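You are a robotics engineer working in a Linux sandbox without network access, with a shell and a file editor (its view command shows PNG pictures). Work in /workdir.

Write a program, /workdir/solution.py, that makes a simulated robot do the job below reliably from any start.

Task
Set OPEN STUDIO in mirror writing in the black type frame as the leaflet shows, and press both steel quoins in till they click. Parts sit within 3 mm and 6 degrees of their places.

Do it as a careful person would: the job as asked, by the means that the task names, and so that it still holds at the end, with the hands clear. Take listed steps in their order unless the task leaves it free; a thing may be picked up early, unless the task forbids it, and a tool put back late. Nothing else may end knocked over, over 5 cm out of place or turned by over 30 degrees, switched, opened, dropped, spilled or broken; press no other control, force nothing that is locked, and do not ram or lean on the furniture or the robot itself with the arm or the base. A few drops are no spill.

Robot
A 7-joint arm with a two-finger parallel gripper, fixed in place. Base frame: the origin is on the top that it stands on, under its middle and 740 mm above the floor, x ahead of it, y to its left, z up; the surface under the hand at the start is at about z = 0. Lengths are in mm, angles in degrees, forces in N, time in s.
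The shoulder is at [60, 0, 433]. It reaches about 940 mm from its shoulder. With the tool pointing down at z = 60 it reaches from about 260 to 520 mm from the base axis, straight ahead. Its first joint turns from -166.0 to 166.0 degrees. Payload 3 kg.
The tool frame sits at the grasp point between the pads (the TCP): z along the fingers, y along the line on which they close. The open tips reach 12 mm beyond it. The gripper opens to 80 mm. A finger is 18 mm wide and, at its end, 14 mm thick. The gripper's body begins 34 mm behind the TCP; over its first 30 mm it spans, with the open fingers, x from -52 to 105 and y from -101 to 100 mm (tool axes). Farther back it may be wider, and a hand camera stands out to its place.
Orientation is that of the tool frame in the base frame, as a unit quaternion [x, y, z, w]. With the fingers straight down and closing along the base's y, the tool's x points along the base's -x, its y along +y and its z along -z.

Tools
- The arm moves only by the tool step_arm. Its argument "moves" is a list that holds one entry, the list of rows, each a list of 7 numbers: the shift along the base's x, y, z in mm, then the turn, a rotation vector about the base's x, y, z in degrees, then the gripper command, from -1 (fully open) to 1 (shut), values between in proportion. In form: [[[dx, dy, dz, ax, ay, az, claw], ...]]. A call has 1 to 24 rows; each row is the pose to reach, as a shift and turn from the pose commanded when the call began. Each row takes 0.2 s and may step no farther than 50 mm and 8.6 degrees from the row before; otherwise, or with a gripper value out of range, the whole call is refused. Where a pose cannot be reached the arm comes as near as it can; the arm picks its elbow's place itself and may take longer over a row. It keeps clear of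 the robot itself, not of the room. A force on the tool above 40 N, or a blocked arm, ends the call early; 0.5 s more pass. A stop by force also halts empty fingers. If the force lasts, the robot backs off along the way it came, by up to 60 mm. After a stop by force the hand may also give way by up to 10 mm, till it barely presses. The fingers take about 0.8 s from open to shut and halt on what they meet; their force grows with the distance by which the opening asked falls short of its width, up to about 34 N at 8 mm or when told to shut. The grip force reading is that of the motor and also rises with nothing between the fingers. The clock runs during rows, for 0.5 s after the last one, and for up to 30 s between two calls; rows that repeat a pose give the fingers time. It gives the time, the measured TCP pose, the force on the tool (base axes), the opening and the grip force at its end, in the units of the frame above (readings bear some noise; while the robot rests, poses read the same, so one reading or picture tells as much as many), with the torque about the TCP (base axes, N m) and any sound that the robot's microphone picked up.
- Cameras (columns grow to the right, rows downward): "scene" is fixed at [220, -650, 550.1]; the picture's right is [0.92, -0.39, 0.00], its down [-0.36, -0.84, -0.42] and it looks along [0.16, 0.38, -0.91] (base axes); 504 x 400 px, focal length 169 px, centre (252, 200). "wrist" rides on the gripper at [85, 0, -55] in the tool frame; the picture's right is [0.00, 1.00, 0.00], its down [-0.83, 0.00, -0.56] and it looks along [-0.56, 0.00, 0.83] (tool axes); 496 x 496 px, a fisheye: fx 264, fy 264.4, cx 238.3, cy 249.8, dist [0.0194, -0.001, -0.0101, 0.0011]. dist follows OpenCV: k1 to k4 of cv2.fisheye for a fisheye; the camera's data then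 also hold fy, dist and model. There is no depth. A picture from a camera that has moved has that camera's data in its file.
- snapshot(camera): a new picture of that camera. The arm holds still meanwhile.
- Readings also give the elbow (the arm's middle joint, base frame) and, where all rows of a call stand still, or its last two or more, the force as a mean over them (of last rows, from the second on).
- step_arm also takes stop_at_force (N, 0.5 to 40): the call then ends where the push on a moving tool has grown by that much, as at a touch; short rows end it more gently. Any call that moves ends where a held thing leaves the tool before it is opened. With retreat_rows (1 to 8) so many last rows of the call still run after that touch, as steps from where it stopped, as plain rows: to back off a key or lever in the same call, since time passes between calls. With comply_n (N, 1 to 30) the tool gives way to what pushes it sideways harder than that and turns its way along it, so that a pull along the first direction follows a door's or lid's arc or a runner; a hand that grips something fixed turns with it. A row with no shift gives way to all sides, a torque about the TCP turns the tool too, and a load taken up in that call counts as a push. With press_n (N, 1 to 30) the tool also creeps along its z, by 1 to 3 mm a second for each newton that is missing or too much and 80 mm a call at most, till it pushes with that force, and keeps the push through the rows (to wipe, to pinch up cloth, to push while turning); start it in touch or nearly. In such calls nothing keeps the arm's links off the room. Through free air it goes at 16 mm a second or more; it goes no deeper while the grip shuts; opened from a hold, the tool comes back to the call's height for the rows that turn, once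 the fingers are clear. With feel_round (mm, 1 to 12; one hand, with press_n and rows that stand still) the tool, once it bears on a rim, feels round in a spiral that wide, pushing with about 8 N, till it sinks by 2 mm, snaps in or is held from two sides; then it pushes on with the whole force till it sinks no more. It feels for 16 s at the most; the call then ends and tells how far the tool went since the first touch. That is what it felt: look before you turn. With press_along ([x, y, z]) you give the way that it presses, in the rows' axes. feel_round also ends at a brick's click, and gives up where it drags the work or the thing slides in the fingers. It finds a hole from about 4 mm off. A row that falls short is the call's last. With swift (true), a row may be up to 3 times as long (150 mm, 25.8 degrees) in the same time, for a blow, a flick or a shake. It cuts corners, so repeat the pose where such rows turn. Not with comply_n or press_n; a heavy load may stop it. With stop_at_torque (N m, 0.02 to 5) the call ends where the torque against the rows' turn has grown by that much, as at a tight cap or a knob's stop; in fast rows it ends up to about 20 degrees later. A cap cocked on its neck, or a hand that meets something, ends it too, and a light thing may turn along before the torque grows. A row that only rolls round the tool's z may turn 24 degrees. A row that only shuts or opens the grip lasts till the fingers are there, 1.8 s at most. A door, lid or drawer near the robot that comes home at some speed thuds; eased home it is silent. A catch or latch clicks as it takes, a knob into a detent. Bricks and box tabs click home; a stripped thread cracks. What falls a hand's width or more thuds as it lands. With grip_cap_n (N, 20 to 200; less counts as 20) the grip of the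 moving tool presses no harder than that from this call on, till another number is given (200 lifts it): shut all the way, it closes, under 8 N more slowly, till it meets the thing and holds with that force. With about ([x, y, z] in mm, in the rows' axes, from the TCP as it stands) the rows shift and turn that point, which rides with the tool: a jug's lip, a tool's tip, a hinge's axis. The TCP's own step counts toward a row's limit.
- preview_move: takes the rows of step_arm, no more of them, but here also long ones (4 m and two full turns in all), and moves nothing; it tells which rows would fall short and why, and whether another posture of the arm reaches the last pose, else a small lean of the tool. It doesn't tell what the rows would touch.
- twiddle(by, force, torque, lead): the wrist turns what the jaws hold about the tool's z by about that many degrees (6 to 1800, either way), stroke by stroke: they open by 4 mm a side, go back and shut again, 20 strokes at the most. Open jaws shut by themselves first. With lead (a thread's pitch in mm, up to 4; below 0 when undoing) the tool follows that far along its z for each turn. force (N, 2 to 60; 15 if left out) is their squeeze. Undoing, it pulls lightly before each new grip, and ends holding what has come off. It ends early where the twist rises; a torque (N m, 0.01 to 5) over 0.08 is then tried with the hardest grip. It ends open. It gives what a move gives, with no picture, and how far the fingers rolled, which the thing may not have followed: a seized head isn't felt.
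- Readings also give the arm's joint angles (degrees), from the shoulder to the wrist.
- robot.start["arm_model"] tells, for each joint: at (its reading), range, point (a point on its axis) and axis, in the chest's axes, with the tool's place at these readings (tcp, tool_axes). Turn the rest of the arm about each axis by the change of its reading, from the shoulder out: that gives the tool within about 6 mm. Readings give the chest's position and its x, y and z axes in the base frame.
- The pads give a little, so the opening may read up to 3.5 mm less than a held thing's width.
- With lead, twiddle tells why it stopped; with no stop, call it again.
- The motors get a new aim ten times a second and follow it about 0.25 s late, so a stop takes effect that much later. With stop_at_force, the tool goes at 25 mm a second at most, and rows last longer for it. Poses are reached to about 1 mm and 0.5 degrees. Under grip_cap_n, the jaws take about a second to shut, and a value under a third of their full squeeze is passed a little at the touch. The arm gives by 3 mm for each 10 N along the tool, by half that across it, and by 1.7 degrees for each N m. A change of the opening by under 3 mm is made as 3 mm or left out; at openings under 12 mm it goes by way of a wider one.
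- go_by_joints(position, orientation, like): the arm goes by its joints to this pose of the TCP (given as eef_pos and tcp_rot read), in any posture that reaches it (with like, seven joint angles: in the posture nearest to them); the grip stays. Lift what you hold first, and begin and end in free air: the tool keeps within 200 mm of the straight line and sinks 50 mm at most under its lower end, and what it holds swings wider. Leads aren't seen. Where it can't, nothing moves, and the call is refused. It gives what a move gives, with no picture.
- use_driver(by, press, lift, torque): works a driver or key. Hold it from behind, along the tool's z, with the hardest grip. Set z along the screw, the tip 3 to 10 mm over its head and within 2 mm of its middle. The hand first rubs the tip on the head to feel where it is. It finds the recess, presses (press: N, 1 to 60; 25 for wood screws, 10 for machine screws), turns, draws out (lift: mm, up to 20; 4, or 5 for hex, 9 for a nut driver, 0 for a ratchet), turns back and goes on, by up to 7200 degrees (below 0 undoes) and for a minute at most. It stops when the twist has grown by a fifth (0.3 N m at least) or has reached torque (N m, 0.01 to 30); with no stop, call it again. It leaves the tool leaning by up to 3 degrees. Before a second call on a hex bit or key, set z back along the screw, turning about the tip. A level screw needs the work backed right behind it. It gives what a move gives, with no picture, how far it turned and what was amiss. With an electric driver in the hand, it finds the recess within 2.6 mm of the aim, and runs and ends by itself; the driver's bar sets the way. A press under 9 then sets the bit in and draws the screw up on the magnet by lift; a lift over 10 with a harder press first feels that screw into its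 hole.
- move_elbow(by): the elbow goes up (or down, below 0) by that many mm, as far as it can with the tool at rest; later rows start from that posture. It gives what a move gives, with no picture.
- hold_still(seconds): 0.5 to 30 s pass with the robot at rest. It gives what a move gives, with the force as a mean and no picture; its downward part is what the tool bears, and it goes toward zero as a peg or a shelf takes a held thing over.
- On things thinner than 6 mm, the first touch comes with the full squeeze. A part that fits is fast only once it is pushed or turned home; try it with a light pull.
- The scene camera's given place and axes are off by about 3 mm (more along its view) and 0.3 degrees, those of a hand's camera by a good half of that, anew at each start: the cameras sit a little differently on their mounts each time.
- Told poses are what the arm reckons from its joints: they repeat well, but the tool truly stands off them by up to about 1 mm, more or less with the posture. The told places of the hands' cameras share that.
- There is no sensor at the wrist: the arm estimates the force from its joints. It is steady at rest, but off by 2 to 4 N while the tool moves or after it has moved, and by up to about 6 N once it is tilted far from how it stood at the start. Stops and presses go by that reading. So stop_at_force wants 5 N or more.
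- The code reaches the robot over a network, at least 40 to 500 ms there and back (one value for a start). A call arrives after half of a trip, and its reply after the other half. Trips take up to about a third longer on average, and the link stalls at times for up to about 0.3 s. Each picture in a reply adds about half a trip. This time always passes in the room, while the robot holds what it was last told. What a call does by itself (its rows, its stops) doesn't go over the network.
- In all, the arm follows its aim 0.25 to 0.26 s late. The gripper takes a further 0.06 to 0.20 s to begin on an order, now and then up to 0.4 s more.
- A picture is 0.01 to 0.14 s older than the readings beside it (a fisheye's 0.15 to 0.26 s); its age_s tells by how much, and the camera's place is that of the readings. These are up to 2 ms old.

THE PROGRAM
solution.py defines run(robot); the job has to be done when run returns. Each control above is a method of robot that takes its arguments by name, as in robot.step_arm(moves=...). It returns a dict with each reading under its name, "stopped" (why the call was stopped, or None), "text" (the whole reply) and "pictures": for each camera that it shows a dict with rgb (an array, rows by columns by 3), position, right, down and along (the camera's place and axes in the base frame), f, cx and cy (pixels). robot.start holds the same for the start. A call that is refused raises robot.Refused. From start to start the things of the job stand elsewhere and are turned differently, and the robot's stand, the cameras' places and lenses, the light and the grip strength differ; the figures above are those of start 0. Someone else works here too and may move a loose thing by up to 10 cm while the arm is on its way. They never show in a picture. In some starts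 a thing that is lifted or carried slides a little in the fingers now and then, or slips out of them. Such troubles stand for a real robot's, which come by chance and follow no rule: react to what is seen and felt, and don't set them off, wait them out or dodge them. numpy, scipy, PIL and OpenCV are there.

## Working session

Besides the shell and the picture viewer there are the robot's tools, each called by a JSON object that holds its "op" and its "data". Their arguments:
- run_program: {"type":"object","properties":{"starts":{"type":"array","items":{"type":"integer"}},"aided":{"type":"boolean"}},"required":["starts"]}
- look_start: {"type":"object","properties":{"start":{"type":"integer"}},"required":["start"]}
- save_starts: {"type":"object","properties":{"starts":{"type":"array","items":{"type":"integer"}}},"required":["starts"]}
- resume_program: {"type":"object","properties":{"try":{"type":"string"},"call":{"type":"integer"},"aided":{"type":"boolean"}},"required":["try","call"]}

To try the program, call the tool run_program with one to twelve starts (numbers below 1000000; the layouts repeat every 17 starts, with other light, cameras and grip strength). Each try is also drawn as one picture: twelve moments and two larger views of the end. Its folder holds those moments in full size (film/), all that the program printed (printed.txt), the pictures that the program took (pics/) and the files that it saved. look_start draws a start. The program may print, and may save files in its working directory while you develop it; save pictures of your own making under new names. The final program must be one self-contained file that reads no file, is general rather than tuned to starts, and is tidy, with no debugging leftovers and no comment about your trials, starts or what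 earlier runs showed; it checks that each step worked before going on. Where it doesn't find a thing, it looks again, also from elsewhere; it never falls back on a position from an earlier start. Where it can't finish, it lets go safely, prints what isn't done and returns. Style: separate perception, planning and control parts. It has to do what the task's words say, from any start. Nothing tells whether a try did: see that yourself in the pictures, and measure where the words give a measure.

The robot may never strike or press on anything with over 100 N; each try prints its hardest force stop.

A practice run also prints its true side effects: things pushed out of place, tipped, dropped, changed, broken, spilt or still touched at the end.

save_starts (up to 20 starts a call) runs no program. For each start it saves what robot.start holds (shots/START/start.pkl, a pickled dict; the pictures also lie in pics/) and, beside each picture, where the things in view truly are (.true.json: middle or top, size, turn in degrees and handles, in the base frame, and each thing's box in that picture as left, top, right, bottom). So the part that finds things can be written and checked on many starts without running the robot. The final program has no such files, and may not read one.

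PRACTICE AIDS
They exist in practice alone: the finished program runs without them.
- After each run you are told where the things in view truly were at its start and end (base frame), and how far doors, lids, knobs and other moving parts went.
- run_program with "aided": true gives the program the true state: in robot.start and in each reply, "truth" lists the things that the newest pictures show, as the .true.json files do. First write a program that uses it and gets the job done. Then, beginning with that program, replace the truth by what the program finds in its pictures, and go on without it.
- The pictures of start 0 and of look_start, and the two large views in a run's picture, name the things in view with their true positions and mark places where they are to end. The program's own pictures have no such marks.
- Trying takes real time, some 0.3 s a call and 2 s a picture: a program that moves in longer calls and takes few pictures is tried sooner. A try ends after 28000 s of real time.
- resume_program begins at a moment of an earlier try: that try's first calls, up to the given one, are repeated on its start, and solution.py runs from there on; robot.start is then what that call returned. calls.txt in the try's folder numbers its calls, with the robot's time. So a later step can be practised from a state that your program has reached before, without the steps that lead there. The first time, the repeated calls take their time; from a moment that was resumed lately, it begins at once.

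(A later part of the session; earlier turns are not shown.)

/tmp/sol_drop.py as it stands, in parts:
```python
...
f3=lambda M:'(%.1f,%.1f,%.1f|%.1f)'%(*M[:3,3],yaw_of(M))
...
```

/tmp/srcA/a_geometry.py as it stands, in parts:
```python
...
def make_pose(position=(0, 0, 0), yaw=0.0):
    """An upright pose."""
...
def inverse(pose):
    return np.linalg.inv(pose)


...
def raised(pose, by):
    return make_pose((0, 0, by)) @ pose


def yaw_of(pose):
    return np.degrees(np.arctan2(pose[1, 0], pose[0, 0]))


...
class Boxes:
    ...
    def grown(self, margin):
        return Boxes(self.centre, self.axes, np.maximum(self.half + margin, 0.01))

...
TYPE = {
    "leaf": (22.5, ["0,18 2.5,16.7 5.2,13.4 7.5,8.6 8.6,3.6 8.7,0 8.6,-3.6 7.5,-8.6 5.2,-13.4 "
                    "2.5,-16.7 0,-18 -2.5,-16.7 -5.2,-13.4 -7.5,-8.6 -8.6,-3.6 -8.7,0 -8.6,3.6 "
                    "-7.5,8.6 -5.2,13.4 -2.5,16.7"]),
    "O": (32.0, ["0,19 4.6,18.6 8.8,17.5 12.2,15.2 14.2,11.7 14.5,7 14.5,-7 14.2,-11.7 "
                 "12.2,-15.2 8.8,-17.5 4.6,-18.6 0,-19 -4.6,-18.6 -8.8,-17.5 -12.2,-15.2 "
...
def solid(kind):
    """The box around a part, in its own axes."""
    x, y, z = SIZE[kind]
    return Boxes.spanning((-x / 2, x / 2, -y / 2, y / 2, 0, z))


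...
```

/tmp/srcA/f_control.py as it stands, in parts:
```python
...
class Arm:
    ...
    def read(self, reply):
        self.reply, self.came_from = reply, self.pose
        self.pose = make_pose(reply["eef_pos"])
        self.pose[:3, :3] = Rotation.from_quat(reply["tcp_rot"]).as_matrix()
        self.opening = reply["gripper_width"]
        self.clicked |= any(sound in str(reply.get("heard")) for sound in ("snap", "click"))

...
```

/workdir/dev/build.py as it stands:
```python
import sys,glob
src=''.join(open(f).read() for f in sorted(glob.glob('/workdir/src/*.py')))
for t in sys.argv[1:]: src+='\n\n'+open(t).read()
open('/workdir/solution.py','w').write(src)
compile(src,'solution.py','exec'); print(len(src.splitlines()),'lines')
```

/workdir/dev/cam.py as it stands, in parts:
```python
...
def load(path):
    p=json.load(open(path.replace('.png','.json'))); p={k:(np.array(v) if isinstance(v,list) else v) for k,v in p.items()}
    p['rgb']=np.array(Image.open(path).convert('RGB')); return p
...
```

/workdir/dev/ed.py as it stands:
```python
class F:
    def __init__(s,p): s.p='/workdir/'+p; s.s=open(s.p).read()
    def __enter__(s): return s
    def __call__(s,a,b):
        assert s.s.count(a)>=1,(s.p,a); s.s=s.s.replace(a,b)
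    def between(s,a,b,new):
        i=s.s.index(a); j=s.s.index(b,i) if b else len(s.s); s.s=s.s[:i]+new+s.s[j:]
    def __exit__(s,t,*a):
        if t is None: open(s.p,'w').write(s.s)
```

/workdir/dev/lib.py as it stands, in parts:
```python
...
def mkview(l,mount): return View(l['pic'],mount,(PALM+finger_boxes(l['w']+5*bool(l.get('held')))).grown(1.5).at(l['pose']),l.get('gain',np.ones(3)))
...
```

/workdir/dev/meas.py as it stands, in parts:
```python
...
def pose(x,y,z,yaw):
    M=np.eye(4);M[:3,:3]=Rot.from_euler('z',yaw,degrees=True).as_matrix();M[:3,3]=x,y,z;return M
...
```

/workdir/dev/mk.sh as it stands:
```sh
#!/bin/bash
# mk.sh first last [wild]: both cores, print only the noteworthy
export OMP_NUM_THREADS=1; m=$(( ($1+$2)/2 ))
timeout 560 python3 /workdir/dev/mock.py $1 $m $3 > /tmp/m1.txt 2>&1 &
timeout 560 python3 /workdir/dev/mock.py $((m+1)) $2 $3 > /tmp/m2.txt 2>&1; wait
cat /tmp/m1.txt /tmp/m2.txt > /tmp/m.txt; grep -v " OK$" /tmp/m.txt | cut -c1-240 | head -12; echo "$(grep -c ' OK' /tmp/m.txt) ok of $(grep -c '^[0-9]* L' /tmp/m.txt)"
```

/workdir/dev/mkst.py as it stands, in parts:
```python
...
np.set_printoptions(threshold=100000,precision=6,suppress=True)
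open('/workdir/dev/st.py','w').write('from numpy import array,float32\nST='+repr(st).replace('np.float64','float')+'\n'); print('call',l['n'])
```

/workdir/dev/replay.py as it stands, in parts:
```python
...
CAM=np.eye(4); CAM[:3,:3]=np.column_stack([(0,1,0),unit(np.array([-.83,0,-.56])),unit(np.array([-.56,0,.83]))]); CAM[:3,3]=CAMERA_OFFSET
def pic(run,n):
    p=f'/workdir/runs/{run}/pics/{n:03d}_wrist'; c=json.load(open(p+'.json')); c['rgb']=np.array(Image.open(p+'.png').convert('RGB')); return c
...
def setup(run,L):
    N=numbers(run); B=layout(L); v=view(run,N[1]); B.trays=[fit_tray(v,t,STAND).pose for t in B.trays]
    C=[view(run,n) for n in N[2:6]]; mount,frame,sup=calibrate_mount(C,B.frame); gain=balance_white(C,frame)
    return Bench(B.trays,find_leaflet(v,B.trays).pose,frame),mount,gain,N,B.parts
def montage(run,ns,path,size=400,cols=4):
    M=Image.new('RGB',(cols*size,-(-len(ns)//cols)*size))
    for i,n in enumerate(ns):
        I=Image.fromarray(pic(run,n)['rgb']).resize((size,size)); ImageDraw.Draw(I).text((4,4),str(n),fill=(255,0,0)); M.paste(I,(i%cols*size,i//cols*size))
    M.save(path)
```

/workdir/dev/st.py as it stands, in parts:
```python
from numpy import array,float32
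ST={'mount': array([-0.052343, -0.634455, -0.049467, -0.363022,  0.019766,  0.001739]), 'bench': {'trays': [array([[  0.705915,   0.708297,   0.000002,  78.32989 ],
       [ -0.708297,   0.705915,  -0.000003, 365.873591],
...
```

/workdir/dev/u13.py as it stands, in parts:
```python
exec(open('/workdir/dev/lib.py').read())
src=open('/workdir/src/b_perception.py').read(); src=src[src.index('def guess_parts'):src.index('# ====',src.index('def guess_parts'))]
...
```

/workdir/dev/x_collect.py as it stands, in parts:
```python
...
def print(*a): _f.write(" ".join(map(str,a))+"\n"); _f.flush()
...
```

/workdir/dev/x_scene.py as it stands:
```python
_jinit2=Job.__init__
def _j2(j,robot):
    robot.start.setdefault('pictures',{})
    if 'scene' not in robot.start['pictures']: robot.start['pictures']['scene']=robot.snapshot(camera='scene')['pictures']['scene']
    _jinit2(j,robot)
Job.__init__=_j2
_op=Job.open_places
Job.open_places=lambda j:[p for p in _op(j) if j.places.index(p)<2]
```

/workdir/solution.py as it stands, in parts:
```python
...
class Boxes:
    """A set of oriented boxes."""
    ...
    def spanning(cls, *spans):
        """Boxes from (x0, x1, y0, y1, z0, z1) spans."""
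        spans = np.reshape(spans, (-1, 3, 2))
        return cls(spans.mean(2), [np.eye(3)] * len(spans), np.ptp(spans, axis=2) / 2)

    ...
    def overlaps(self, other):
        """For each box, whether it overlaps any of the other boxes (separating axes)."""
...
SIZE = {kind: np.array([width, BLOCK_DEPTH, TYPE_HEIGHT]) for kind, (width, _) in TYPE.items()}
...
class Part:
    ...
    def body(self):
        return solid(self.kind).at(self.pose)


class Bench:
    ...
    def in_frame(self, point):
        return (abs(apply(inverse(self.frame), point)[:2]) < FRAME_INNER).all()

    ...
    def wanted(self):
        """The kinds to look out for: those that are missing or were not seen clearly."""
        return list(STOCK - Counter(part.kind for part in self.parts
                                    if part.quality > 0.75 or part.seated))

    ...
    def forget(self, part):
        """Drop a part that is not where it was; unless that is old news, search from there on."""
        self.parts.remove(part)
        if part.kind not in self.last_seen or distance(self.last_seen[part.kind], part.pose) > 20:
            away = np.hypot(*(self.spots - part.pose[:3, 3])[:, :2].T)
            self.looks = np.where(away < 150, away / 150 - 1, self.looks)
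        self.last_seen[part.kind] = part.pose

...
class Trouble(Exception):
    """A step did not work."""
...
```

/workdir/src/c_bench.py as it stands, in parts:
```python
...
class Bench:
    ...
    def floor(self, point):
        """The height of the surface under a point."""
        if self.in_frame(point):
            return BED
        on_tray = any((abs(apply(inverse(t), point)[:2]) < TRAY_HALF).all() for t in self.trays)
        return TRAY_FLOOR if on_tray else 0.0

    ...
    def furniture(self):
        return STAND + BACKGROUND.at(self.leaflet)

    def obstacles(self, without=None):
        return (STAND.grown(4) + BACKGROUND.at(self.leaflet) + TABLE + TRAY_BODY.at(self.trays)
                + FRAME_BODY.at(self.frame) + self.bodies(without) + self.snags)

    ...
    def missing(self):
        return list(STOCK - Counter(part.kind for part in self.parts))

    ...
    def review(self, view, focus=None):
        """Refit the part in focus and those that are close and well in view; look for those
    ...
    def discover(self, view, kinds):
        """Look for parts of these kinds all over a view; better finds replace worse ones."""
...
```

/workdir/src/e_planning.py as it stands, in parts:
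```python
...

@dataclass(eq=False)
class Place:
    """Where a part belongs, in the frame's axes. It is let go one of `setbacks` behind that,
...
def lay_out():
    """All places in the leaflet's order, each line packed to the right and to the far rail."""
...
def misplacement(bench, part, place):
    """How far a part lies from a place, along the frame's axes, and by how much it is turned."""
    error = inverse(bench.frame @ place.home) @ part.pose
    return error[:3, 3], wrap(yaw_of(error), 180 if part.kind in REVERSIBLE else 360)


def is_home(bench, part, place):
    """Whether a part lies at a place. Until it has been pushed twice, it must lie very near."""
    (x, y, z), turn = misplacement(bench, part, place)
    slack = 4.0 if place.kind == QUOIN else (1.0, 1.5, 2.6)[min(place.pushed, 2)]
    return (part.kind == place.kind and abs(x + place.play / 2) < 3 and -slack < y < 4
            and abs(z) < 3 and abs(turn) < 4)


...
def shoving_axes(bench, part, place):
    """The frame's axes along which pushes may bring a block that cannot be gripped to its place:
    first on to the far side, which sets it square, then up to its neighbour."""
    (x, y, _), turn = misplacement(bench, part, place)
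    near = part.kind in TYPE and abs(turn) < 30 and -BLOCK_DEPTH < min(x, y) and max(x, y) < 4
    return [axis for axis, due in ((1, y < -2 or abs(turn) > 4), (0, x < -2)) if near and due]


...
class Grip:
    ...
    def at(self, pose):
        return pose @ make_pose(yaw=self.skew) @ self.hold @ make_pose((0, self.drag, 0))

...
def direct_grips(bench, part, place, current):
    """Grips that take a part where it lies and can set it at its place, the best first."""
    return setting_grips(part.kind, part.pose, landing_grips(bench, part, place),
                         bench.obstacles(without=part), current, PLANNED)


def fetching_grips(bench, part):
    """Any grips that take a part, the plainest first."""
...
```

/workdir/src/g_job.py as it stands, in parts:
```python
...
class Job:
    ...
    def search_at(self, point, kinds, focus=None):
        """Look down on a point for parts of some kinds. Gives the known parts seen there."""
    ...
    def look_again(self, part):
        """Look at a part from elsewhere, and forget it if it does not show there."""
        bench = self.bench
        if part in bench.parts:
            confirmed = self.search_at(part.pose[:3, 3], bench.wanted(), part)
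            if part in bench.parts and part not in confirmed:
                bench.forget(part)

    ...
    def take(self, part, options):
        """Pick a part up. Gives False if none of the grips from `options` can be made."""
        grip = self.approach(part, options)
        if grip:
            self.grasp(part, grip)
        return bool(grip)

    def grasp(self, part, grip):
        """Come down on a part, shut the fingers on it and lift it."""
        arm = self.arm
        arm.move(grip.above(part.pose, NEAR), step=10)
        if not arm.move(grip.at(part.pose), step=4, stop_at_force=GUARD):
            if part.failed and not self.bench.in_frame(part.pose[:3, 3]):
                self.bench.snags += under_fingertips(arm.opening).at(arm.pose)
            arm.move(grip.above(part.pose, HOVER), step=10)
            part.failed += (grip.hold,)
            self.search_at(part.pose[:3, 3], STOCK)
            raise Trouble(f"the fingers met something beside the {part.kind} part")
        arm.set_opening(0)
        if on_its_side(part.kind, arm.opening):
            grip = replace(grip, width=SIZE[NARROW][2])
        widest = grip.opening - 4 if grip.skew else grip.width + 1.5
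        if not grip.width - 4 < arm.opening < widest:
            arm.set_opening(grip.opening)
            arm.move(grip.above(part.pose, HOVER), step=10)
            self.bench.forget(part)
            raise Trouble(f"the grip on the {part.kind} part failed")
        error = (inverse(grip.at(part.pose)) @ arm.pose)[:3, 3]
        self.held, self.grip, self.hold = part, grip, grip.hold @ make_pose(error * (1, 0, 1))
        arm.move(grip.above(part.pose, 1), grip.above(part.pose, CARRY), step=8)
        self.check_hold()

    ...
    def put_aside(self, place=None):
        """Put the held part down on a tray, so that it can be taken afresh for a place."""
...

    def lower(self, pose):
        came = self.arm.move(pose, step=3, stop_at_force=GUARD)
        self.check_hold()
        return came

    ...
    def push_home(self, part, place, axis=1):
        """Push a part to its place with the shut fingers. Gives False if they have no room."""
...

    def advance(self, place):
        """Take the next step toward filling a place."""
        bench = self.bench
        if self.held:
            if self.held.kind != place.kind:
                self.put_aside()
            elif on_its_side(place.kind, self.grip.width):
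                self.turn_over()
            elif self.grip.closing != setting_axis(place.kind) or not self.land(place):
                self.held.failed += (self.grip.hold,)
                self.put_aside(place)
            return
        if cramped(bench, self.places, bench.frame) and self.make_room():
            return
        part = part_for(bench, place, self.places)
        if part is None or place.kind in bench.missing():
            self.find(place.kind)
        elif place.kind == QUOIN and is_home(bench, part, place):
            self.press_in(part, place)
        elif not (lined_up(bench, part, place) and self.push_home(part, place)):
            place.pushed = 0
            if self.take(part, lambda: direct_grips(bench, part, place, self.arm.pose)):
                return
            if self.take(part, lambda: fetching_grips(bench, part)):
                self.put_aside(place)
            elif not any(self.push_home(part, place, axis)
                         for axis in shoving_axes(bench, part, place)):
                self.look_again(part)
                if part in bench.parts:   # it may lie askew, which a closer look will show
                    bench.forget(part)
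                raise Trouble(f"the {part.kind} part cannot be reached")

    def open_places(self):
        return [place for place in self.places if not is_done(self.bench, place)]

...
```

View /workdir/runs/062_start809/film.png

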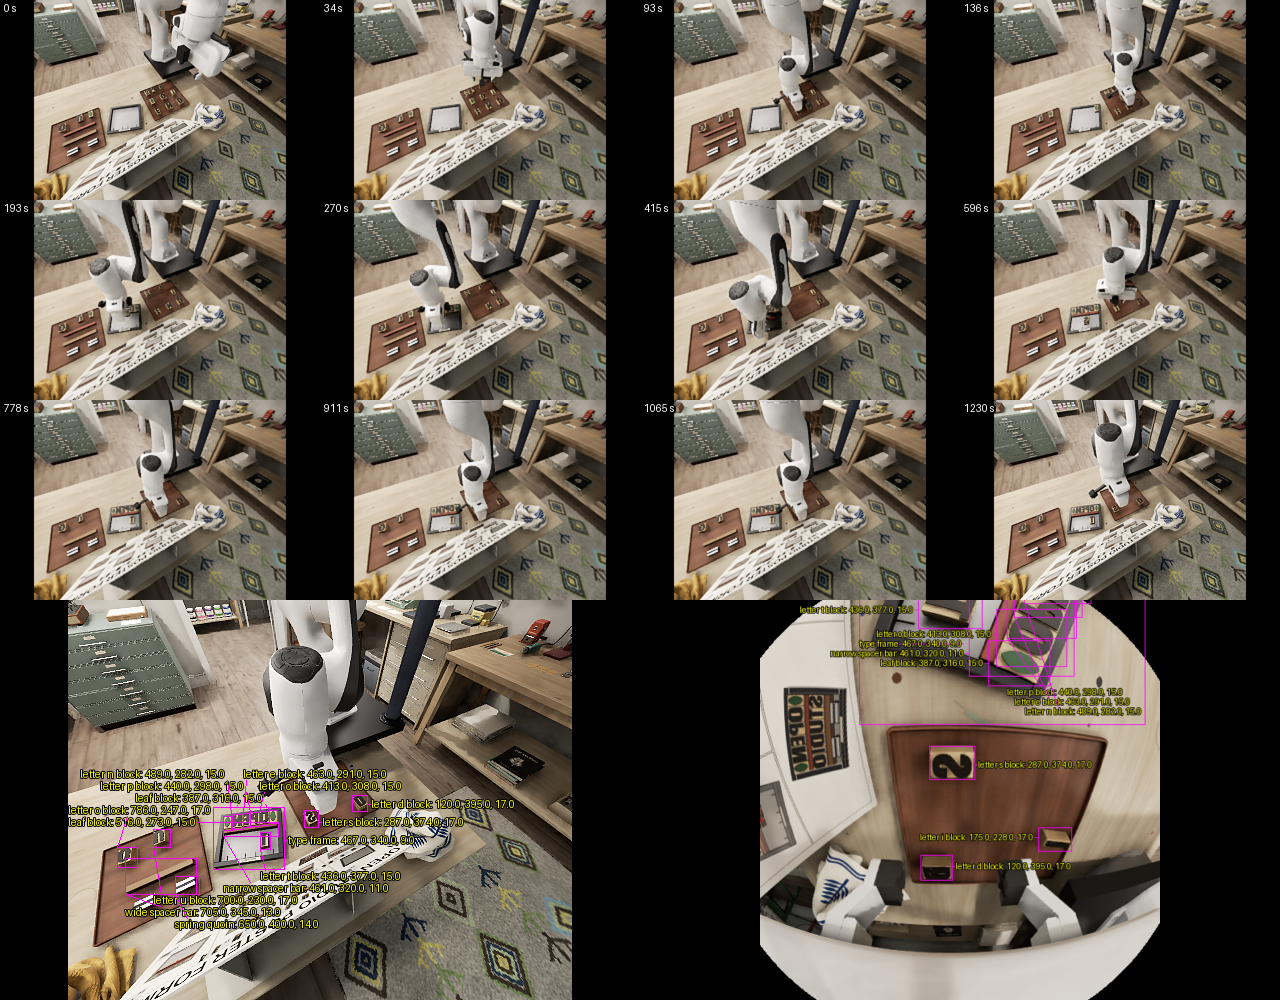

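```bash
cd /workdir && cat > /tmp/r809.py <<'EOF'
exec(open('/workdir/dev/replay.py').read())
run='062_start809'
montage(run,[328,334,346,350,360,367,372,383,388,391,395,401,409,416,423,434],'/workdir/v/m809.png',size=330)
B,mount,gain,N,true=setup(run,809%17); print(np.round(mount,2),f3(B.frame))
for n in [328,334,346,350,360,367,372,383,388,391,395,401,409,416,423,434]:
    c=pic(run,n); cam=np.eye(4); cam[:3,:3]=np.column_stack([c[k] for k in('right','down','along')]); cam[:3,3]=c['position']
    print(n,f3(inverse(B.frame)@cam@inverse(CAM)),end='; ')
EOF
OMP_NUM_THREADS=1 python3 /tmp/r809.py
```

```text
[ 0.75 -1.27  1.49 -0.17  0.03  0.05] (467.8,340.9,0.0|161.5)
328 (65.6,-37.6,76.6|89.7); 334 (319.3,134.8,66.8|-75.5); 346 (285.2,92.6,65.7|-101.0); 350 (284.5,91.2,66.4|168.7); 360 (34.9,-25.2,57.7|-0.2); 367 (194.1,28.8,84.3|18.9); 372 (190.9,27.8,67.3|18.8); 383 (205.0,25.2,86.0|-11.5); 388 (187.5,13.5,86.1|-101.6); 391 (176.5,31.5,85.9|168.5); 395 (193.8,42.5,85.8|78.5); 401 (189.5,28.4,67.1|18.4); 409 (34.8,-24.2,58.0|-0.1); 416 (39.9,-24.6,65.3|-0.1); 423 (7.5,-22.9,78.2|178.8); 434 (181.7,24.9,79.8|-160.9); 
```

View /workdir/v/m809.png

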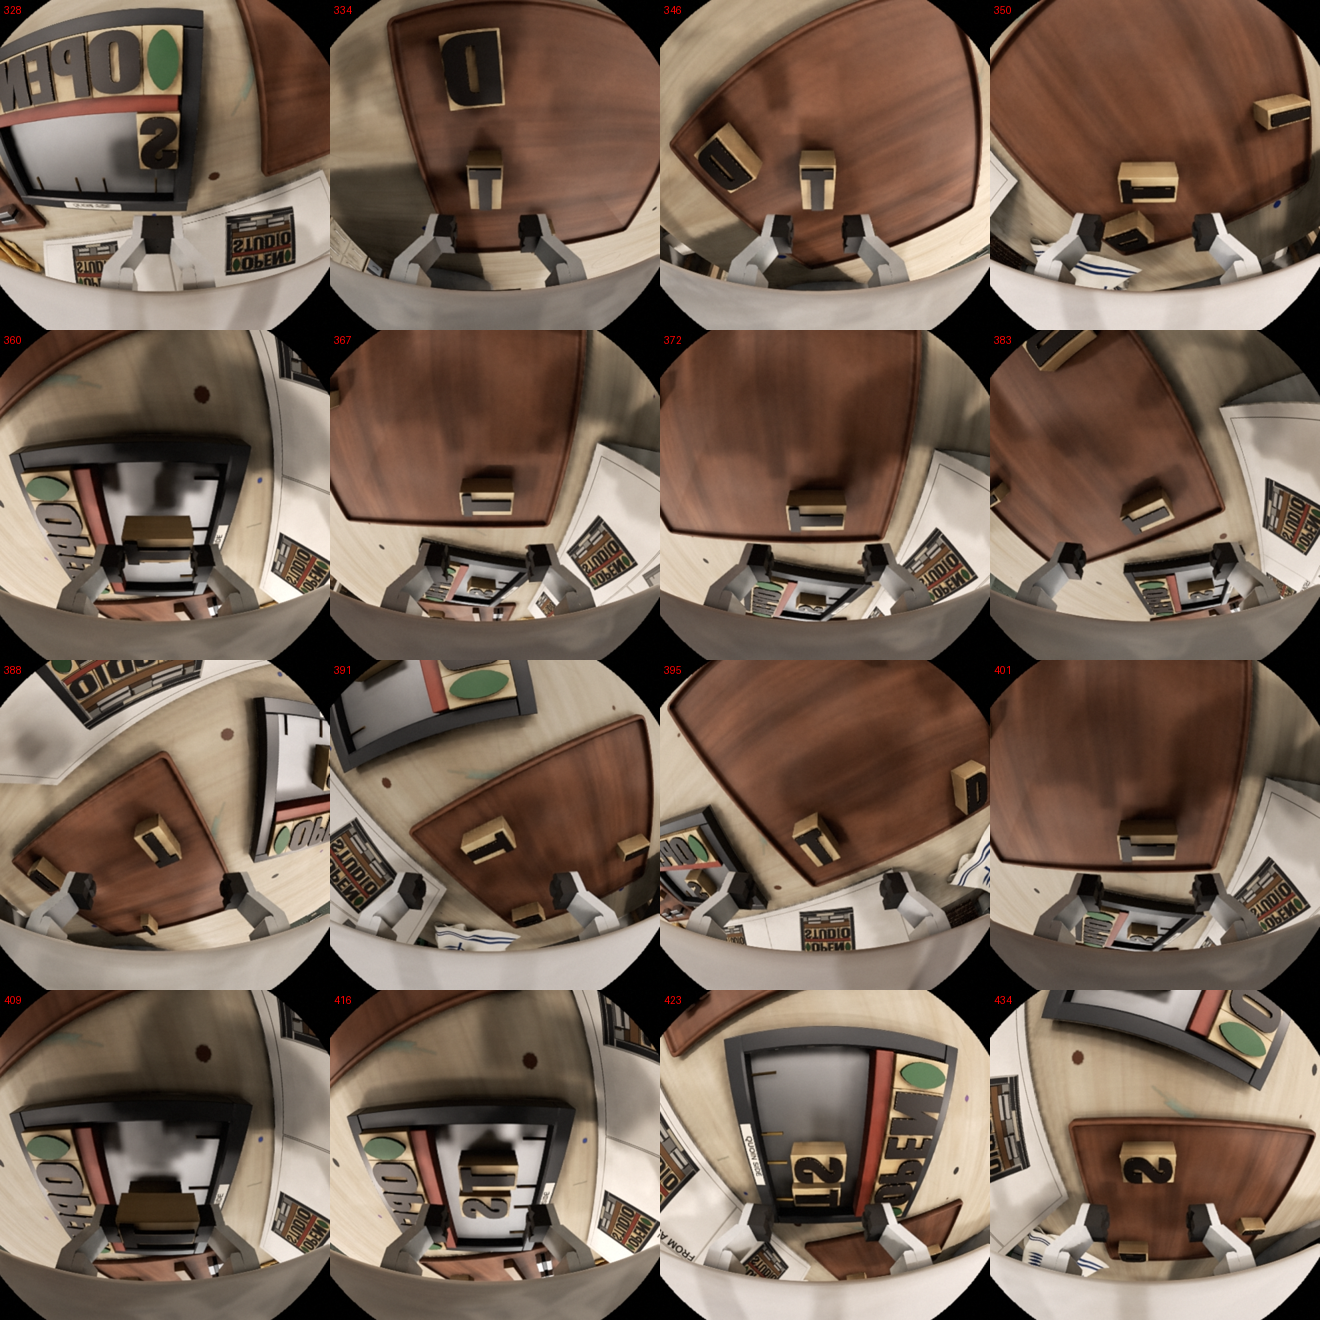

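```bash
cd /workdir && cat > /tmp/e6.py <<'EOF'
exec(open('/workdir/dev/ed.py').read())
with F('src/e_planning.py') as f:
    f('''@dataclass
class Grip:''','''def in_the_way(bench, part, place, places):
    """The other parts in the frame that lie where a place is to be worked on, unless they belong
    there before it or a quoin holds them."""
    x, y, z = SIZE[place.kind] / 2
    zone = Boxes.spanning((-x - 12, x + 12, -y - max(place.setbacks) - 25, y, 0, z))
    earlier = places[:places.index(place)]
    return [other for other in bench.parts
            if other is not part and bench.in_frame(other.pose[:3, 3])
            and other.body().overlaps(zone.at(bench.frame @ place.home)).any()
            and not any(is_home(bench, other, filled) for filled in earlier)
            and not any(any_place.locked for any_place in places)]


@dataclass
class Grip:''')
with F('src/g_job.py') as f:
    f('''        error = (inverse(grip.at(part.pose)) @ arm.pose)[:3, 3]
''','''        error, part.seated = (inverse(grip.at(part.pose)) @ arm.pose)[:3, 3], False
''')
    f('''    def lower(self, pose):''','''    def move_to_tray(self, part, place=None):
        """Take a part in any way and put it aside. Gives False if it cannot be gripped."""
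        taken = self.take(part, lambda: fetching_grips(self.bench, part))
        if taken:
            self.put_aside(place)
        return taken

    def lower(self, pose):''')
    f('''    def advance(self, place):''','''    def fetch(self, part, place):
        """Take a part for its place; failing that, bring it nearer to where that can be done."""
        bench = self.bench
        if not (self.take(part, lambda: direct_grips(bench, part, place, self.arm.pose))
                or self.move_to_tray(part, place)
                or any(self.push_home(part, place, axis)
                       for axis in shoving_axes(bench, part, place))):
            self.look_again(part)
            if part in bench.parts:   # it may lie askew, which a closer look will show
                bench.forget(part)
            raise Trouble(f"the {part.kind} part cannot be reached")

    def advance(self, place):''')
    f('''                self.held.failed += (self.grip.hold,)
                self.put_aside(place)
''','''                self.held.failed += (self.grip.hold,)
                self.put_aside(place)
                self.search_at(bench.frame[:3, 3], bench.wanted())
''')
    f.between('''            if self.take(part, lambda: direct_grips(bench, part, place, self.arm.pose)):
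                return''','''    def open_places''','''            if not any(map(self.move_to_tray, in_the_way(bench, part, place, self.places))):
                self.fetch(part, place)

''')
EOF
python3 /tmp/e6.py; python3 dev/build.py; awk 'length>100' solution.py; cp final_062.py solution.py; wc -l dev/mock.py; cat dev/mock.py | cut -c1-220; grep -n snapshot runs/062_start809/calls.txt | sed -n '56,60p'
```

```text
2369 lines
150 dev/mock.py
# offline kinematic mock: python3 dev/mock.py FIRST LAST [wild] ; V=1 for a trace
exec(open('/workdir/dev/p1.py').read().split("if __name__")[0])
import os,traceback
V=os.environ.get('V'); LENS=dict(f=264,fy=264.4,cx=238.3,cy=249.8,dist=[0.0194,-0.001,-0.0101,0.0011],model='fisheye',rgb=np.zeros((496,496,3),np.uint8))
CAM=np.eye(4); CAM[:3,:3]=np.column_stack([(0,1,0),unit(np.array([-.83,0,-.56])),unit(np.array([-.56,0,.83]))]); CAM[:3,3]=CAMERA_OFFSET
def say(*a):
    if V: print(W.calls,*a)
def free_spot(B,p,r,rng,turn=180):
    for _ in range(200):
        d=rng.uniform(20,r); a=rng.uniform(0,6.3); xy=p.pose[:2,3]+d*np.array([np.cos(a),np.sin(a)])
        q=make_pose((*xy,B.floor((*xy,0))),yaw_of(p.pose)+rng.uniform(-turn,turn)); b=solid(p.kind).at(raised(q,.5))
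        if (not b.grown((6,6,0)).overlaps(B.obstacles(without=p)).any() and not b.grown((25,25,80)).overlaps(B.furniture()).any() and not B.in_frame(q[:3,3])
            and np.hypot(*(xy-(60,0)))<800): return q
class World:
    class Refused(Exception): pass
    def __init__(s,seed,wild):
        s.rng=rng=np.random.default_rng(seed); s.B=B=layout(seed%17); s.calls=0; s.events=[]; s.held=None; s.w=80.; s.locked=set()
        B.leaflet=B.leaflet@make_pose((rng.uniform(-5,5),rng.uniform(-2,4),0))
        if wild:
            for _ in range(300):
                f=make_pose(apply(between(B.trays),(rng.uniform(-45,45),rng.uniform(-70,50),0)),rng.uniform(0,360)); b=FRAME_BODY.at(raised(f,.5))
                if not b.grown((6,6,0)).overlaps(TRAY_BODY.at(B.trays)+B.bodies()+B.furniture()).any(): B.frame=f; break
            for p in rng.choice([p for p in B.parts if p.kind in TYPE],2,replace=False):
                q=free_spot(B,p,100,rng); p.pose=p.pose if q is None else q
        c=between(B.trays)[:2,3]; s.pose=tool_pose((*c,200),bearing_of(tool_pose((*c,200)))+45); s.aim=s.pose
        s.bias=rng.normal(0,.7,3)*(1,1,.3); s.mover=rng.integers(0,25); s.slip=rng.random()<.4
        s.start=s.reply(None)
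    def reply(s,stopped,**k): return dict(stopped=stopped,eef_pos=s.pose[:3,3].copy(),tcp_rot=Rotation.from_matrix(s.pose[:3,:3]).as_quat(),gripper_width=s.w,elbow=SHOULDER,**{'joint angles':np.zeros(7)},**k)
    def preview_move(s,moves): s.calls+=1; return {}
    def move_elbow(s,by): return s.reply(None)
    def snapshot(s,camera):
        s.calls+=1; c=s.pose@CAM
        return {'pictures':{'wrist':dict(LENS,position=c[:3,3],right=c[:3,0],down=c[:3,1],along=c[:3,2])}}
    def settle(s,p):
        p.pose=make_pose((*p.pose[:2,3],s.B.floor(p.pose[:3,3])),yaw_of(p.pose))
    def claw(s,w):
        B=s.B
        if s.held and w>s.w+1: s.settle(s.held); s.held=None
        if not s.held and w<s.w:
            gap=Boxes.spanning((-9,9,-s.w/2,s.w/2,-6,12)).at(s.pose)
            hit=[p for p in B.parts if gap.overlaps(p.body()).any()]
            if len(hit)>1: s.events.append('two in grip')
            if hit:
                p=hit[0]; y=s.pose[:3,1]; ax=int(abs(y@p.pose[:3,1])>abs(y@p.pose[:3,0])); a=p.pose[:3,ax]*np.sign(p.pose[:3,ax]@y)
                if w<SIZE[p.kind][ax]:
                    p.pose=p.pose@make_pose(yaw=np.degrees(np.arcsin(np.cross(a,y)[2]))); p.pose[:3,3]+=y*(y@(s.pose[:3,3]-p.pose[:3,3]))
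                    s.held=p; s.rel=inverse(s.pose)@p.pose; s.w=SIZE[p.kind][ax]-.4; say('grasp',p.kind,f3(p.pose),'ax',ax,'lean %.0f'%np.degrees(np.arccos(min(1,-s.pose[2,2]))),'z %.0f'%s.pose[2,3],'twist %.0f'%twist_of
        if not s.held: s.w=w
    def step_arm(s,moves,stop_at_force=None):
        s.calls+=1; B=s.B; rng=s.rng; R=np.array(moves[0]); assert len(R)<=24
        d=np.diff(np.vstack([np.zeros(7),R]),axis=0); assert np.linalg.norm(d[:,:3],axis=1).max()<=50,'step'
        rr=Rotation.from_rotvec(np.vstack([np.zeros(3),R[:,3:6]]),degrees=True); assert np.degrees((rr[1:]*rr[:-1].inv()).magnitude()).max()<=8.6,'turn'
        s.claw(40*(1-R[0,6])); P=[]; last=s.pose; stick=rng.uniform(-.6,.6,3)*(abs(R[-1,:3]).max()>.01)
        for r in R:
            g=np.eye(4); g[:3,:3]=turned(r[3:6])[:3,:3]@s.aim[:3,:3]; g[:3,3]=s.aim[:3,3]+r[:3]
            n=int(np.linalg.norm(g[:3,3]-last[:3,3])/(.4 if stop_at_force or abs(d[:,:3]).max()<4 else 6))+1
            for t in np.arange(1,n+1)/n:
                q=g.copy(); q[:3,3]=last[:3,3]*(1-t)+g[:3,3]*t; P.append(q)
            last=g
        P=np.array(P); way=P[-1,:3,3]-s.pose[:3,3]; level=abs(way[2])<.5*np.hypot(*way[:2])
        if not s.held and np.linalg.norm(way)>100:
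            s.mover-=1
            if s.mover==0:
                p=min((p for p in B.parts),key=lambda p:distance(p.pose,P[-1])); q=None if B.in_frame(p.pose[:3,3]) else free_spot(B,p,100,rng,40)
                if q is not None: p.pose=q; say('MOVED',p.kind)
        if s.held and s.slip and np.linalg.norm(way)>30 and way[2]>-5 and rng.random()<.04:
            s.rel=inverse(s.pose)@raised(s.pose@s.rel,-rng.uniform(3,9)); say('SLIDE')
        pushed=None
        if s.w<1 and level and stop_at_force:
            c=[p for p in B.parts if finger_boxes(0).at(P).overlaps(p.body()).any()]; pushed=min(c,key=lambda p:abs((inverse(B.frame)@p.pose)[0,3]-(inverse(B.frame)@s.pose)[0,3]),default=None)
        body=(PALM+CAMERA_BODY+finger_boxes(s.w)).grown(-.5)
        if s.held: body=body+solid(s.held.kind).grown((-.7,-.7,-.2)).at(s.rel)
        O=STAND+BACKGROUND.at(B.leaflet)+TABLE+TRAY_BODY.at(B.trays)+FRAME_BODY.at(B.frame)+sum((p.body() for p in B.parts if p is not s.held and p is not pushed),Boxes())
        H=body.at(P).overlaps(O).reshape(len(P),-1); H&=~body.at(s.pose).overlaps(O); hit=H.any(1); stopped=None; extra={}
        end=P[-1]
        if hit.any() and abs(R[:,:6]).max()>.01:
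            i=np.argmax(hit); k=np.argmax(H[i]); q=min((p for p in B.parts),key=lambda p:distance(p.pose,s.pose))
            if q.kind==QUOIN and s.w<1 and way[2]<-15 and distance(q.pose,s.pose)<13:
                if rng.random()<.8 and q not in s.locked: s.locked.add(q); extra['heard']='snap'
            elif not stop_at_force and k<len(body.half)-bool(s.held): s.events.append('hit %d@%d'%(k,s.calls))
            elif not stop_at_force and level: s.events.append('load hit@%d'%s.calls); say('LOADHIT',f3(s.pose),f3(P[i]),f3(P[-1]),f3(P[i]@s.rel),np.nonzero(O.overlaps(body.at(P[i]))))
            elif k<5: s.events.append('palm touch@%d'%s.calls)
            if stop_at_force or way[2]<0: stopped='force'; end=P[i-1] if i else s.pose; say('stop',k)
        if pushed:
            F=inverse(B.frame); home=min((pl for pl in lay_out() if pl.kind==pushed.kind),key=lambda pl:abs(pl.home[0,3]-(F@pushed.pose)[0,3]))
            for _ in range(300):
                if not finger_boxes(0).at(end).overlaps(pushed.body()).any() or (F@pushed.pose)[1,3]>=home.home[1,3]: break
                q=F@pushed.pose; pushed.pose=B.frame@make_pose((q[0,3],q[1,3]+.25,BED),180*round(yaw_of(q)/180))
        if pushed: say('pushed',pushed.kind,f3(inverse(B.frame)@pushed.pose),'tool',f3(inverse(B.frame)@end),stopped)
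        s.aim=end; s.pose=make_pose(0*stick if stopped else stick*(1,1,.5))@end
        if s.held: s.held.pose=s.pose@s.rel
        return s.reply(stopped,**extra)
def noisy(pose,k=1.):
    r=W.rng; return make_pose(W.pose[:3,:3]@W.bias*(1,1,0)*.6)@pose@make_pose((*r.normal(0,.3*k,2),0),r.normal(0,.3*k))
def _judge(b,view,kind,guess,hiders,span):
    for p in W.B.parts:
        e=inverse(guess)@p.pose; per=180 if kind in REVERSIBLE else 360
        if p.kind==kind and p is not W.held and (abs(e[:2,3])<np.array(span[:2])+2).all() and abs(wrap(yaw_of(e),per))<12 and abs(e[2,3])<4:
            q=noisy(guess@make_pose((*e[:2,3],0),wrap(yaw_of(e),per)),(.3 if kind in SPACERS else 1)*(4 if W.rng.random()<.01 else 1)); return Part(kind,q,.85),Fit(q,.9,.9,1)
    return Part(kind,guess,0.),Fit(guess,.2,.2,1)
Bench.judge=_judge
def guess_parts(view,kinds,hiders):
    for p in W.B.parts:
        if p.kind in kinds and distance(p.pose,view.pose)<min(1.4*view.eye[2],230)-30:
            t=p.pose[:3,3]+(0,0,min(SIZE[p.kind][2],21.5))
            if view.shows(t[None],hiders)[0]: yield p.kind,make_pose(view.eye+(t-view.eye)*(25-view.eye[2])/(t[2]-view.eye[2]),yaw_of(p.pose))
def fit_held(view,kind,guess,closing):
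    t=W.held.pose; t=t@make_pose(yaw=180) if abs(wrap(yaw_of(t)-yaw_of(guess)))>90 else t
    return Fit(make_pose(W.pose[:3,:3]@W.bias*(1,1,0)*.4)@noisy(t,.4),.9,.9,1)
def _track(b,view): b.move_frame(noisy(W.B.frame,.5)); return True
Bench.track_frame=_track
Bench.track_trays=lambda b,v:None
def _fallen(b,views,kind):
    for p in W.B.parts:
        if p.kind==kind and distance(p.pose,b.last_seen[kind])<56 and all(distance(p.pose,q.pose)>8 for q in b.parts): return Part(kind,noisy(p.pose),.8)
Bench.locate_fallen=_fallen
def _survey(j):
    B=W.B; j.bench=Bench(B.trays,noisy(B.leaflet,.5)@make_pose((0,W.rng.normal(0,.7),0)),noisy(B.frame)); j.bench.parts=[Part(p.kind,noisy(p.pose,1.5),.8) for p in B.parts]; W.job=j
Job.survey=_survey
_ti=Trouble.__init__
def _tinit(t,*a): _ti(t,*a); W.troubles.append(a[0]); say('TROUBLE',*a)
Trouble.__init__=_tinit
if V:
    for n in ('put_aside','push_home','press_in','land','find'):
        def mk(n,f):
            def g(j,*a):
                r=f(j,*a); say(n,[getattr(x,'kind',x) for x in a][:1],r); return r
            return g
        setattr(Job,n,mk(n,getattr(Job,n)))
STEPS_PER_PLACE=12
if __name__=='__main__':
  import io,contextlib
  for seed in range(int(sys.argv[1]),int(sys.argv[2])+1):
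    W=World(seed,len(sys.argv)>3); W.troubles=[]; t0=time.time(); out=io.StringIO()
    try:
        with contextlib.redirect_stdout(sys.stdout if V else out): run(W)
    except Exception: out.write('CRASH '+traceback.format_exc()[-160:].replace('\n','|'))
    bad=[pl.kind for pl in lay_out() if not any(p.kind==pl.kind and np.hypot(*misplacement(W.B,p,pl)[0][:2])<3.2 for p in W.B.parts)]
    o=out.getvalue().strip().split('\nNot done')[0]
    print(seed,'L%d'%(seed%17),'%.0fs'%(time.time()-t0),W.calls,'OK' if 'OPEN STUDIO is set' in o and not bad else 'FAIL '+o[:600]+str(bad[:2]),*W.events[:4],*['%s x%d;'%(k.replace('the ','').replace(' part',''),n) for k
    if os.environ.get('D') and W.job.open_places():
        j=W.job; B=j.bench; pl=j.open_places()[0]; p=part_for(B,pl,j.places); F=inverse(B.frame)
        print('place',pl.kind,f3(pl.home),'part',f3(p.pose),f3(F@p.pose),'frame',f3(B.frame),'setbacks',usable_setbacks(B,p,pl),'landing grips',len(landing_grips(B,p,pl)))
        print([q.kind[:2]+f3(F@q.pose) for q in B.parts if B.in_frame(q.pose[:3,3])])
        O=B.obstacles(without=p)
        for g in [g for g in grips(p.kind,True) if not g.drag and g.opening-g.width>10 and g.hold[2,2]<-.99]:
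            for sb in pl.setbacks[::2]:
                t=B.frame@pl.home@make_pose((0,-sb,pl.drops[0]))@g.hold; h=hand_boxes(g.width+RELEASE,0).at(column(t,CARRY))
                print(' z%.0f sb%d tw%.0f'%(g.hold[2,3],sb,twist_of(t)),in_reach(t),sorted(set(np.nonzero(h.overlaps(O))[0]%11)),np.nonzero(O.overlaps(h))[0],end=';')
        print()
365:365 611.8 s snapshot
372:372 622.2 s snapshot
378:378 636.9 s snapshot
389:389 655.6 s snapshot
393:393 659.4 s snapshot
```

```bash
cd /workdir && sed -i '/^_op=/d; /^Job.open_places/d' dev/x_scene.py && python3 - <<'EOF'
exec(open('/workdir/dev/ed.py').read())
with F('dev/mock.py') as f:
    f('''        if s.held and s.slip and''','''        MS=int(os.environ.get('MS',0))
        if MS and s.held and np.linalg.norm(way)>100 and B.in_frame(P[-1][:3,3]) and not s.locked and not hasattr(s,'ms'):
            done=[p for pl in lay_out() for p in B.parts if p is not s.held and p.kind==pl.kind and np.hypot(*misplacement(B,p,pl)[0][:2])<3.2]
            if len(done)>=s.msn and done[-1].kind in TYPE:
                p=done[-1] if MS==1 else rng.choice([d for d in done if d.kind in TYPE])
                for _ in range(500):
                    d=rng.uniform(20,100); a=rng.uniform(0,6.3); xy=p.pose[:2,3]+d*np.array([np.cos(a),np.sin(a)]); q=make_pose((*xy,B.floor((*xy,0))),yaw_of(p.pose)+rng.uniform(-10,10))
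                    b=solid(p.kind).at(raised(q,.5))
                    if not b.grown((2,2,0)).overlaps(B.obstacles(without=p)).any() and not b.grown((25,25,80)).overlaps(B.furniture()).any():
                        s.ms=1; s.events.append('MS %s%d/%d->%s'%(p.kind,done.index(p),len(done),'in' if B.in_frame(q[:3,3]) else 'out')); p.pose=q; break
        if s.held and s.slip and''')
    f('s.slip=rng.random()<.4','s.slip=rng.random()<.4; s.msn=1+seed*7%12')
    f('STEPS_PER_PLACE=12',"STEPS_PER_PLACE=16")
EOF
python3 dev/build.py dev/hooks.py dev/x_scene.py; MS=1 bash dev/mk.sh 0 15 >/dev/null; cut -c1-200 /tmp/m.txt
```

```text
2468 lines
0 L0 46s 553 OK MS leaf0/1->out
1 L1 45s 535 OK MS S7/8->in T met something in frame x1;
2 L2 45s 535 OK MS P2/3->in
3 L3 43s 527 OK MS U9/10->in D met something in frame x1;
4 L4 42s 543 OK MS N4/5->out
5 L5 41s 560 OK MS I11/12->in O met something in frame x1;
6 L6 39s 531 OK MS S7/8->out
7 L7 39s 536 OK MS O1/2->in P met something in frame x1;
8 L8 41s 543 OK MS T8/9->out
9 L9 44s 511 OK MS E3/4->in N met something in frame x1;
10 L10 47s 530 OK MS D10/11->in I met something in frame x1;
11 L11 46s 533 OK MS leaf5/6->in narrow spacer met something in frame x1;
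12 L12 38s 515 OK MS leaf0/1->in
13 L13 40s 549 OK MS S7/8->in
14 L14 50s 559 OK MS P2/3->in
15 L15 33s 532 OK MS U9/10->in D met something in frame x1;
```

{"op": "resume_program", "data": {"try": "062_start809", "call": 372}}

```text
start 809: the program ran to its end; ended at 2013 s after 478 calls; force stops 0; side effects: none; picture: runs/063_start809/film.png
truly, at the start (base frame, mm): type frame middle [468.0, 340.0, 9.0], turned 161.0 degrees; leaf block middle [280.0, 315.0, 17.0], turned 0.0 degrees; letter o block middle [200.0, 315.0, 17.0], turned -1.0 degrees; letter p block middle [229.0, 230.0, 17.0], turned 170.0 degrees; letter e block middle [280.0, 395.0, 17.0], turned 4.0 degrees; letter n block middle [200.0, 395.0, 17.0], turned -5.0 degrees; leaf block middle [640.0, 230.0, 17.0], turned 0.0 degrees; letter s block middle [280.0, 235.0, 17.0], turned 4.0 degrees; letter t block middle [120.0, 315.0, 17.0], turned -4.0 degrees; letter u block middle [700.0, 230.0, 17.0], turned 1.0 degrees; letter d block middle [120.0, 395.0, 17.0], turned 1.0 degrees; letter i block middle [175.0, 228.0, 17.0], turned -11.0 degrees; letter o block middle [786.0, 247.0, 17.0], turned 176.0 degrees; narrow spacer bar middle [705.0, 295.0, 13.0], turned 0.0 degrees; wide spacer bar middle [705.0, 345.0, 13.0], turned 0.0 degrees; spring quoin middle [650.0, 400.0, 14.0], turned 0.0 degrees
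truly, at the end (base frame, mm): type frame middle [467.0, 340.0, 9.0], turned 161.0 degrees; leaf block middle [387.0, 316.0, 15.0], turned -19.0 degrees; letter o block middle [413.0, 308.0, 15.0], turned -18.0 degrees; letter p block middle [440.0, 298.0, 15.0], turned 162.0 degrees; letter e block middle [463.0, 291.0, 15.0], turned 162.0 degrees; letter n block middle [489.0, 282.0, 15.0], turned 162.0 degrees; leaf block middle [516.0, 273.0, 15.0], turned -19.0 degrees; letter s block middle [467.0, 363.0, 15.0], turned 161.0 degrees; letter t block middle [436.0, 377.0, 15.0], turned 161.0 degrees; letter u block middle [700.0, 230.0, 17.0], turned 1.0 degrees; letter d block middle [120.0, 395.0, 17.0], turned 1.0 degrees; letter i block middle [175.0, 228.0, 17.0], turned -11.0 degrees; letter o block middle [786.0, 247.0, 17.0], turned 176.0 degrees; narrow spacer bar middle [461.0, 320.0, 11.0], turned -19.0 degrees; wide spacer bar middle [705.0, 345.0, 13.0], turned 0.0 degrees; spring quoin middle [650.0, 400.0, 14.0], turned 0.0 degrees
Stopped: no leaf part was found.
Not done: leaf, O, P, E, N, leaf, narrow spacer, S, T, U, D, I, O, wide spacer, quoin, quoin
```

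```bash
cd /workdir && d=runs/063_start809/dev.txt; grep "discover\|FORGET\|TROUBLE\|END\|mount" $d | uniq -c | cut -c1-420 | head -20; grep -n "^def guess_parts" -A52 src/b_perception.py
```

```text
      1    mount [ 0.44 -1.61  1.44 -0.22  0.09  0.05] (467.9,340.7,0.0|161.4) 0.77 4
      7    discover missing ['leaf', 'O', 'P', 'E', 'N', 'narrow spacer', 'S', 'T', 'U', 'D', 'I', 'wide spacer', 'quoin']
      2    discover missing ['leaf', 'O', 'P', 'E', 'N', 'S', 'T', 'U', 'D', 'I', 'wide spacer', 'quoin']
     19    discover missing ['leaf', 'O', 'P', 'E', 'N', 'S', 'T', 'U', 'D', 'I', 'wide spacer']
      1    FORGET narrow spacer (461.3,322.8,3.0|159.4)
      2    discover missing ['leaf', 'O', 'P', 'E', 'N', 'narrow spacer', 'S', 'T', 'U', 'D', 'I', 'wide spacer']
      1    discover missing ['leaf', 'O', 'P', 'E', 'N', 'S', 'T', 'U', 'D', 'I', 'wide spacer']
      1    FORGET narrow spacer (462.5,319.8,3.0|161.3)
     12    discover missing ['leaf', 'O', 'P', 'E', 'N', 'narrow spacer', 'S', 'T', 'U', 'D', 'I', 'wide spacer']
     30    discover missing ['leaf', 'O', 'P', 'E', 'N', 'S', 'T', 'U', 'D', 'I', 'wide spacer']
      1    FORGET narrow spacer (462.1,320.8,3.0|161.6)
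     20    discover missing ['leaf', 'O', 'P', 'E', 'N', 'narrow spacer', 'S', 'T', 'U', 'D', 'I', 'wide spacer']
      6    discover missing ['leaf', 'O', 'P', 'E', 'N', 'S', 'T', 'U', 'D', 'I', 'wide spacer']
      1 TROUBLE no leaf part was found
      1 END qu(-239.4,-144.1,5.3|-161.3) qu(-154.4,-115.6,5.3|-161.7) na(-0.7,19.3,3.0|0.3)
562:def guess_parts(view, kinds, hiders):
563-    """Rough poses, as kind and pose of the top, for parts around the point under the camera.
564-    The fewer kinds are sought, the more guesses each gets."""
565-    height = TYPE_HEIGHT + 2
566-    rgb, seen, points = view.from_above((*view.eye[:2], height), min(1.4 * view.eye[2], 230), 1.5,
567-                                        hiders)
568-    for kind in kinds:
569-        for image in top_features(rgb, kind, 4):
570-            image = np.where(seen, image, np.median(image[seen]))
571-            for pose, _ in best_matches(image, points, top_pattern(kind), *template_span(kind, 1),
572-                                        max(4, 36 // len(kinds)), 14):
573-                yield kind, raised(pose, height)
574-
575-
576-# ======================================================================================
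577-# Perception: parts that have fallen
578-# ======================================================================================
579-
580-def facing(view, pose):
581-    """How squarely a camera looks on the top of something at this pose, from 0 to 1."""
582-    return ramp(unit(view.eye - pose[:3, 3]) @ pose[:3, 2], 0.25, 0.6)
583-
584-
585-def sweep(views, images, axes, paint, half, yaws):
586-    """Lay an image of each view over the others on a stack of planes around some axes. Gives
587-    the poses, with their scores, at which a template answers most there."""
588-    line, levels = np.arange(-56 - half, 56 + half, 2), np.arange(-60, 61, 5)
589-    stack = np.stack(np.meshgrid(levels, line, line, indexing="ij")[::-1], -1)
590-    stack = stack.reshape(-1, len(line), 3)
591-    points, weights = apply(axes, stack), [facing(view, axes) for view in views]
592-    blend = np.zeros(points.shape[:2])
593-    for view, image, weight in zip(views, images, weights):
594-        if weight:
595-            pixels = view.project(points).astype(np.float32)
596-            blend += weight * cv2.remap(image.astype(np.float32), pixels, None, cv2.INTER_LINEAR)
597-    possible = (points[..., 2] > 8) & (points[..., 2] < 75)
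598-    blend = possible * (blend - np.median(blend[possible])) / np.sqrt(max(sum(weights), 1))
599-    sheet = 2.0 * np.dstack(np.meshgrid(range(len(line)), range(len(stack))))
600-    for pose, score in best_matches(blend, sheet, paint, half, yaws, 16, 14):
601-        column, row = np.round(pose[:2, 3] / 2).astype(int)
602-        yield axes @ make_pose(stack[row, column], yaw_of(pose)), score
603-
604-
605-def best_first(matches):
606-    return [pose for pose, _ in sorted(matches, key=lambda match: -match[1])]
607-
608-
609-def guess_tilted(views, kind, point):
610-    """Rough poses for a part near a point whose top shows, at whatever tilt."""
611-    images = [view.rgb @ (1, 0, -1) if kind == WIDE else top_features(view.rgb, kind, 10)[0]
612-              for view in views]
613-    step, count = (6, 3) if kind in SPACERS else (18, 4)
614-    planes = [make_pose((*point[:2], 28), turn) @ turned((tilt, 0, 0))
```

```bash
cd /workdir && grep -n "^def balance_white" -A16 src/b_perception.py; cat > /tmp/g.py <<'EOF'
exec(open('/workdir/dev/replay.py').read())
L=pickle.load(open('runs/063_start809/log.pkl','rb')); print('gain in resumed try',L[-1]['gain'])
B,mount,gain,N,true=setup('062_start809',809%17); print('gain with empty frame',gain)
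for l in L[5:21]:
    l['gain']=gain; v=mkview(l,l['mount']); B.review(v); B.discover(v,B.wanted())
print('missing with that gain',B.missing()); print([p.kind[:2]+f3(inverse(B.frame)@p.pose)+'%.2f'%p.quality for p in B.parts if B.in_frame(p.pose[:3,3])])
st=dict(mount=mount,gain=gain,held=None,w=48.0,bench=dict(trays=B.trays,leaflet=B.leaflet,frame=B.frame,parts=[(p.kind,p.pose,p.quality) for p in B.parts]))
pickle.dump(st,open('/tmp/st809.pkl','wb'))
EOF
OMP_NUM_THREADS=1 python3 /tmp/g.py
```

```text
382:def balance_white(views, frame):
383-    """The gains that make the frame's bed grey."""
384-    bed = apply(frame, list(product(range(-60, 61, 10), range(-40, 51, 10), [BED])))
385-    samples = [view.colours(view.project(bed)[None])[0][view.shows(bed)] for view in views]
386-    colour = np.median(np.vstack(samples), 0)
387-    return colour.mean() / colour
388-
389-
390-# ======================================================================================
391-# Perception: finding things without a first guess
392-# ======================================================================================
393-
394-def tones(rgb):
395-    """Logarithmic lightness, redness and yellowness."""
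396-    red, green, blue = np.moveaxis(np.log(rgb + 4), -1, 0)
397-    return green, red - green, green - blue
398-
gain in resumed try [0.76 1.07 1.33]
gain with empty frame [0.95 1.01 1.05]
missing with that gain []
['le(68.8,47.7,3.0|-0.3)0.94', 'le(-67.1,47.7,3.0|0.7)0.92', 'O(41.5,47.6,3.0|0.4)0.91', 'T(41.6,-25.1,3.0|0.5)0.90', 'N(-38.7,48.3,3.0|-179.5)0.81', 'S(8.7,-22.0,3.0|-0.7)0.81', 'P(12.6,47.3,3.0|-0.9)0.75', 'na(2.0,21.1,3.0|0.1)0.75', 'E(-10.8,48.4,3.0|0.5)0.75']
```

```bash
cd /workdir && cat > /tmp/g2.py <<'EOF'
exec(open('/workdir/dev/lib.py').read())
st=pickle.load(open('/tmp/st809.pkl','rb'))
st['bench']['parts']=[(k,p@make_pose(yaw=180) if k=='N' else p,q) for k,p,q in st['bench']['parts']]
st['places']=[(2,False)]*7
np.set_printoptions(threshold=100000,precision=6,suppress=True)
open('/workdir/dev/st.py','w').write('from numpy import array,float32\nST='+repr(st).replace('np.float64','float').replace('np.float32','float')+'\n')
EOF
python3 /tmp/g2.py; python3 dev/build.py dev/st.py dev/hooks.py
```

```text
2524 lines
```

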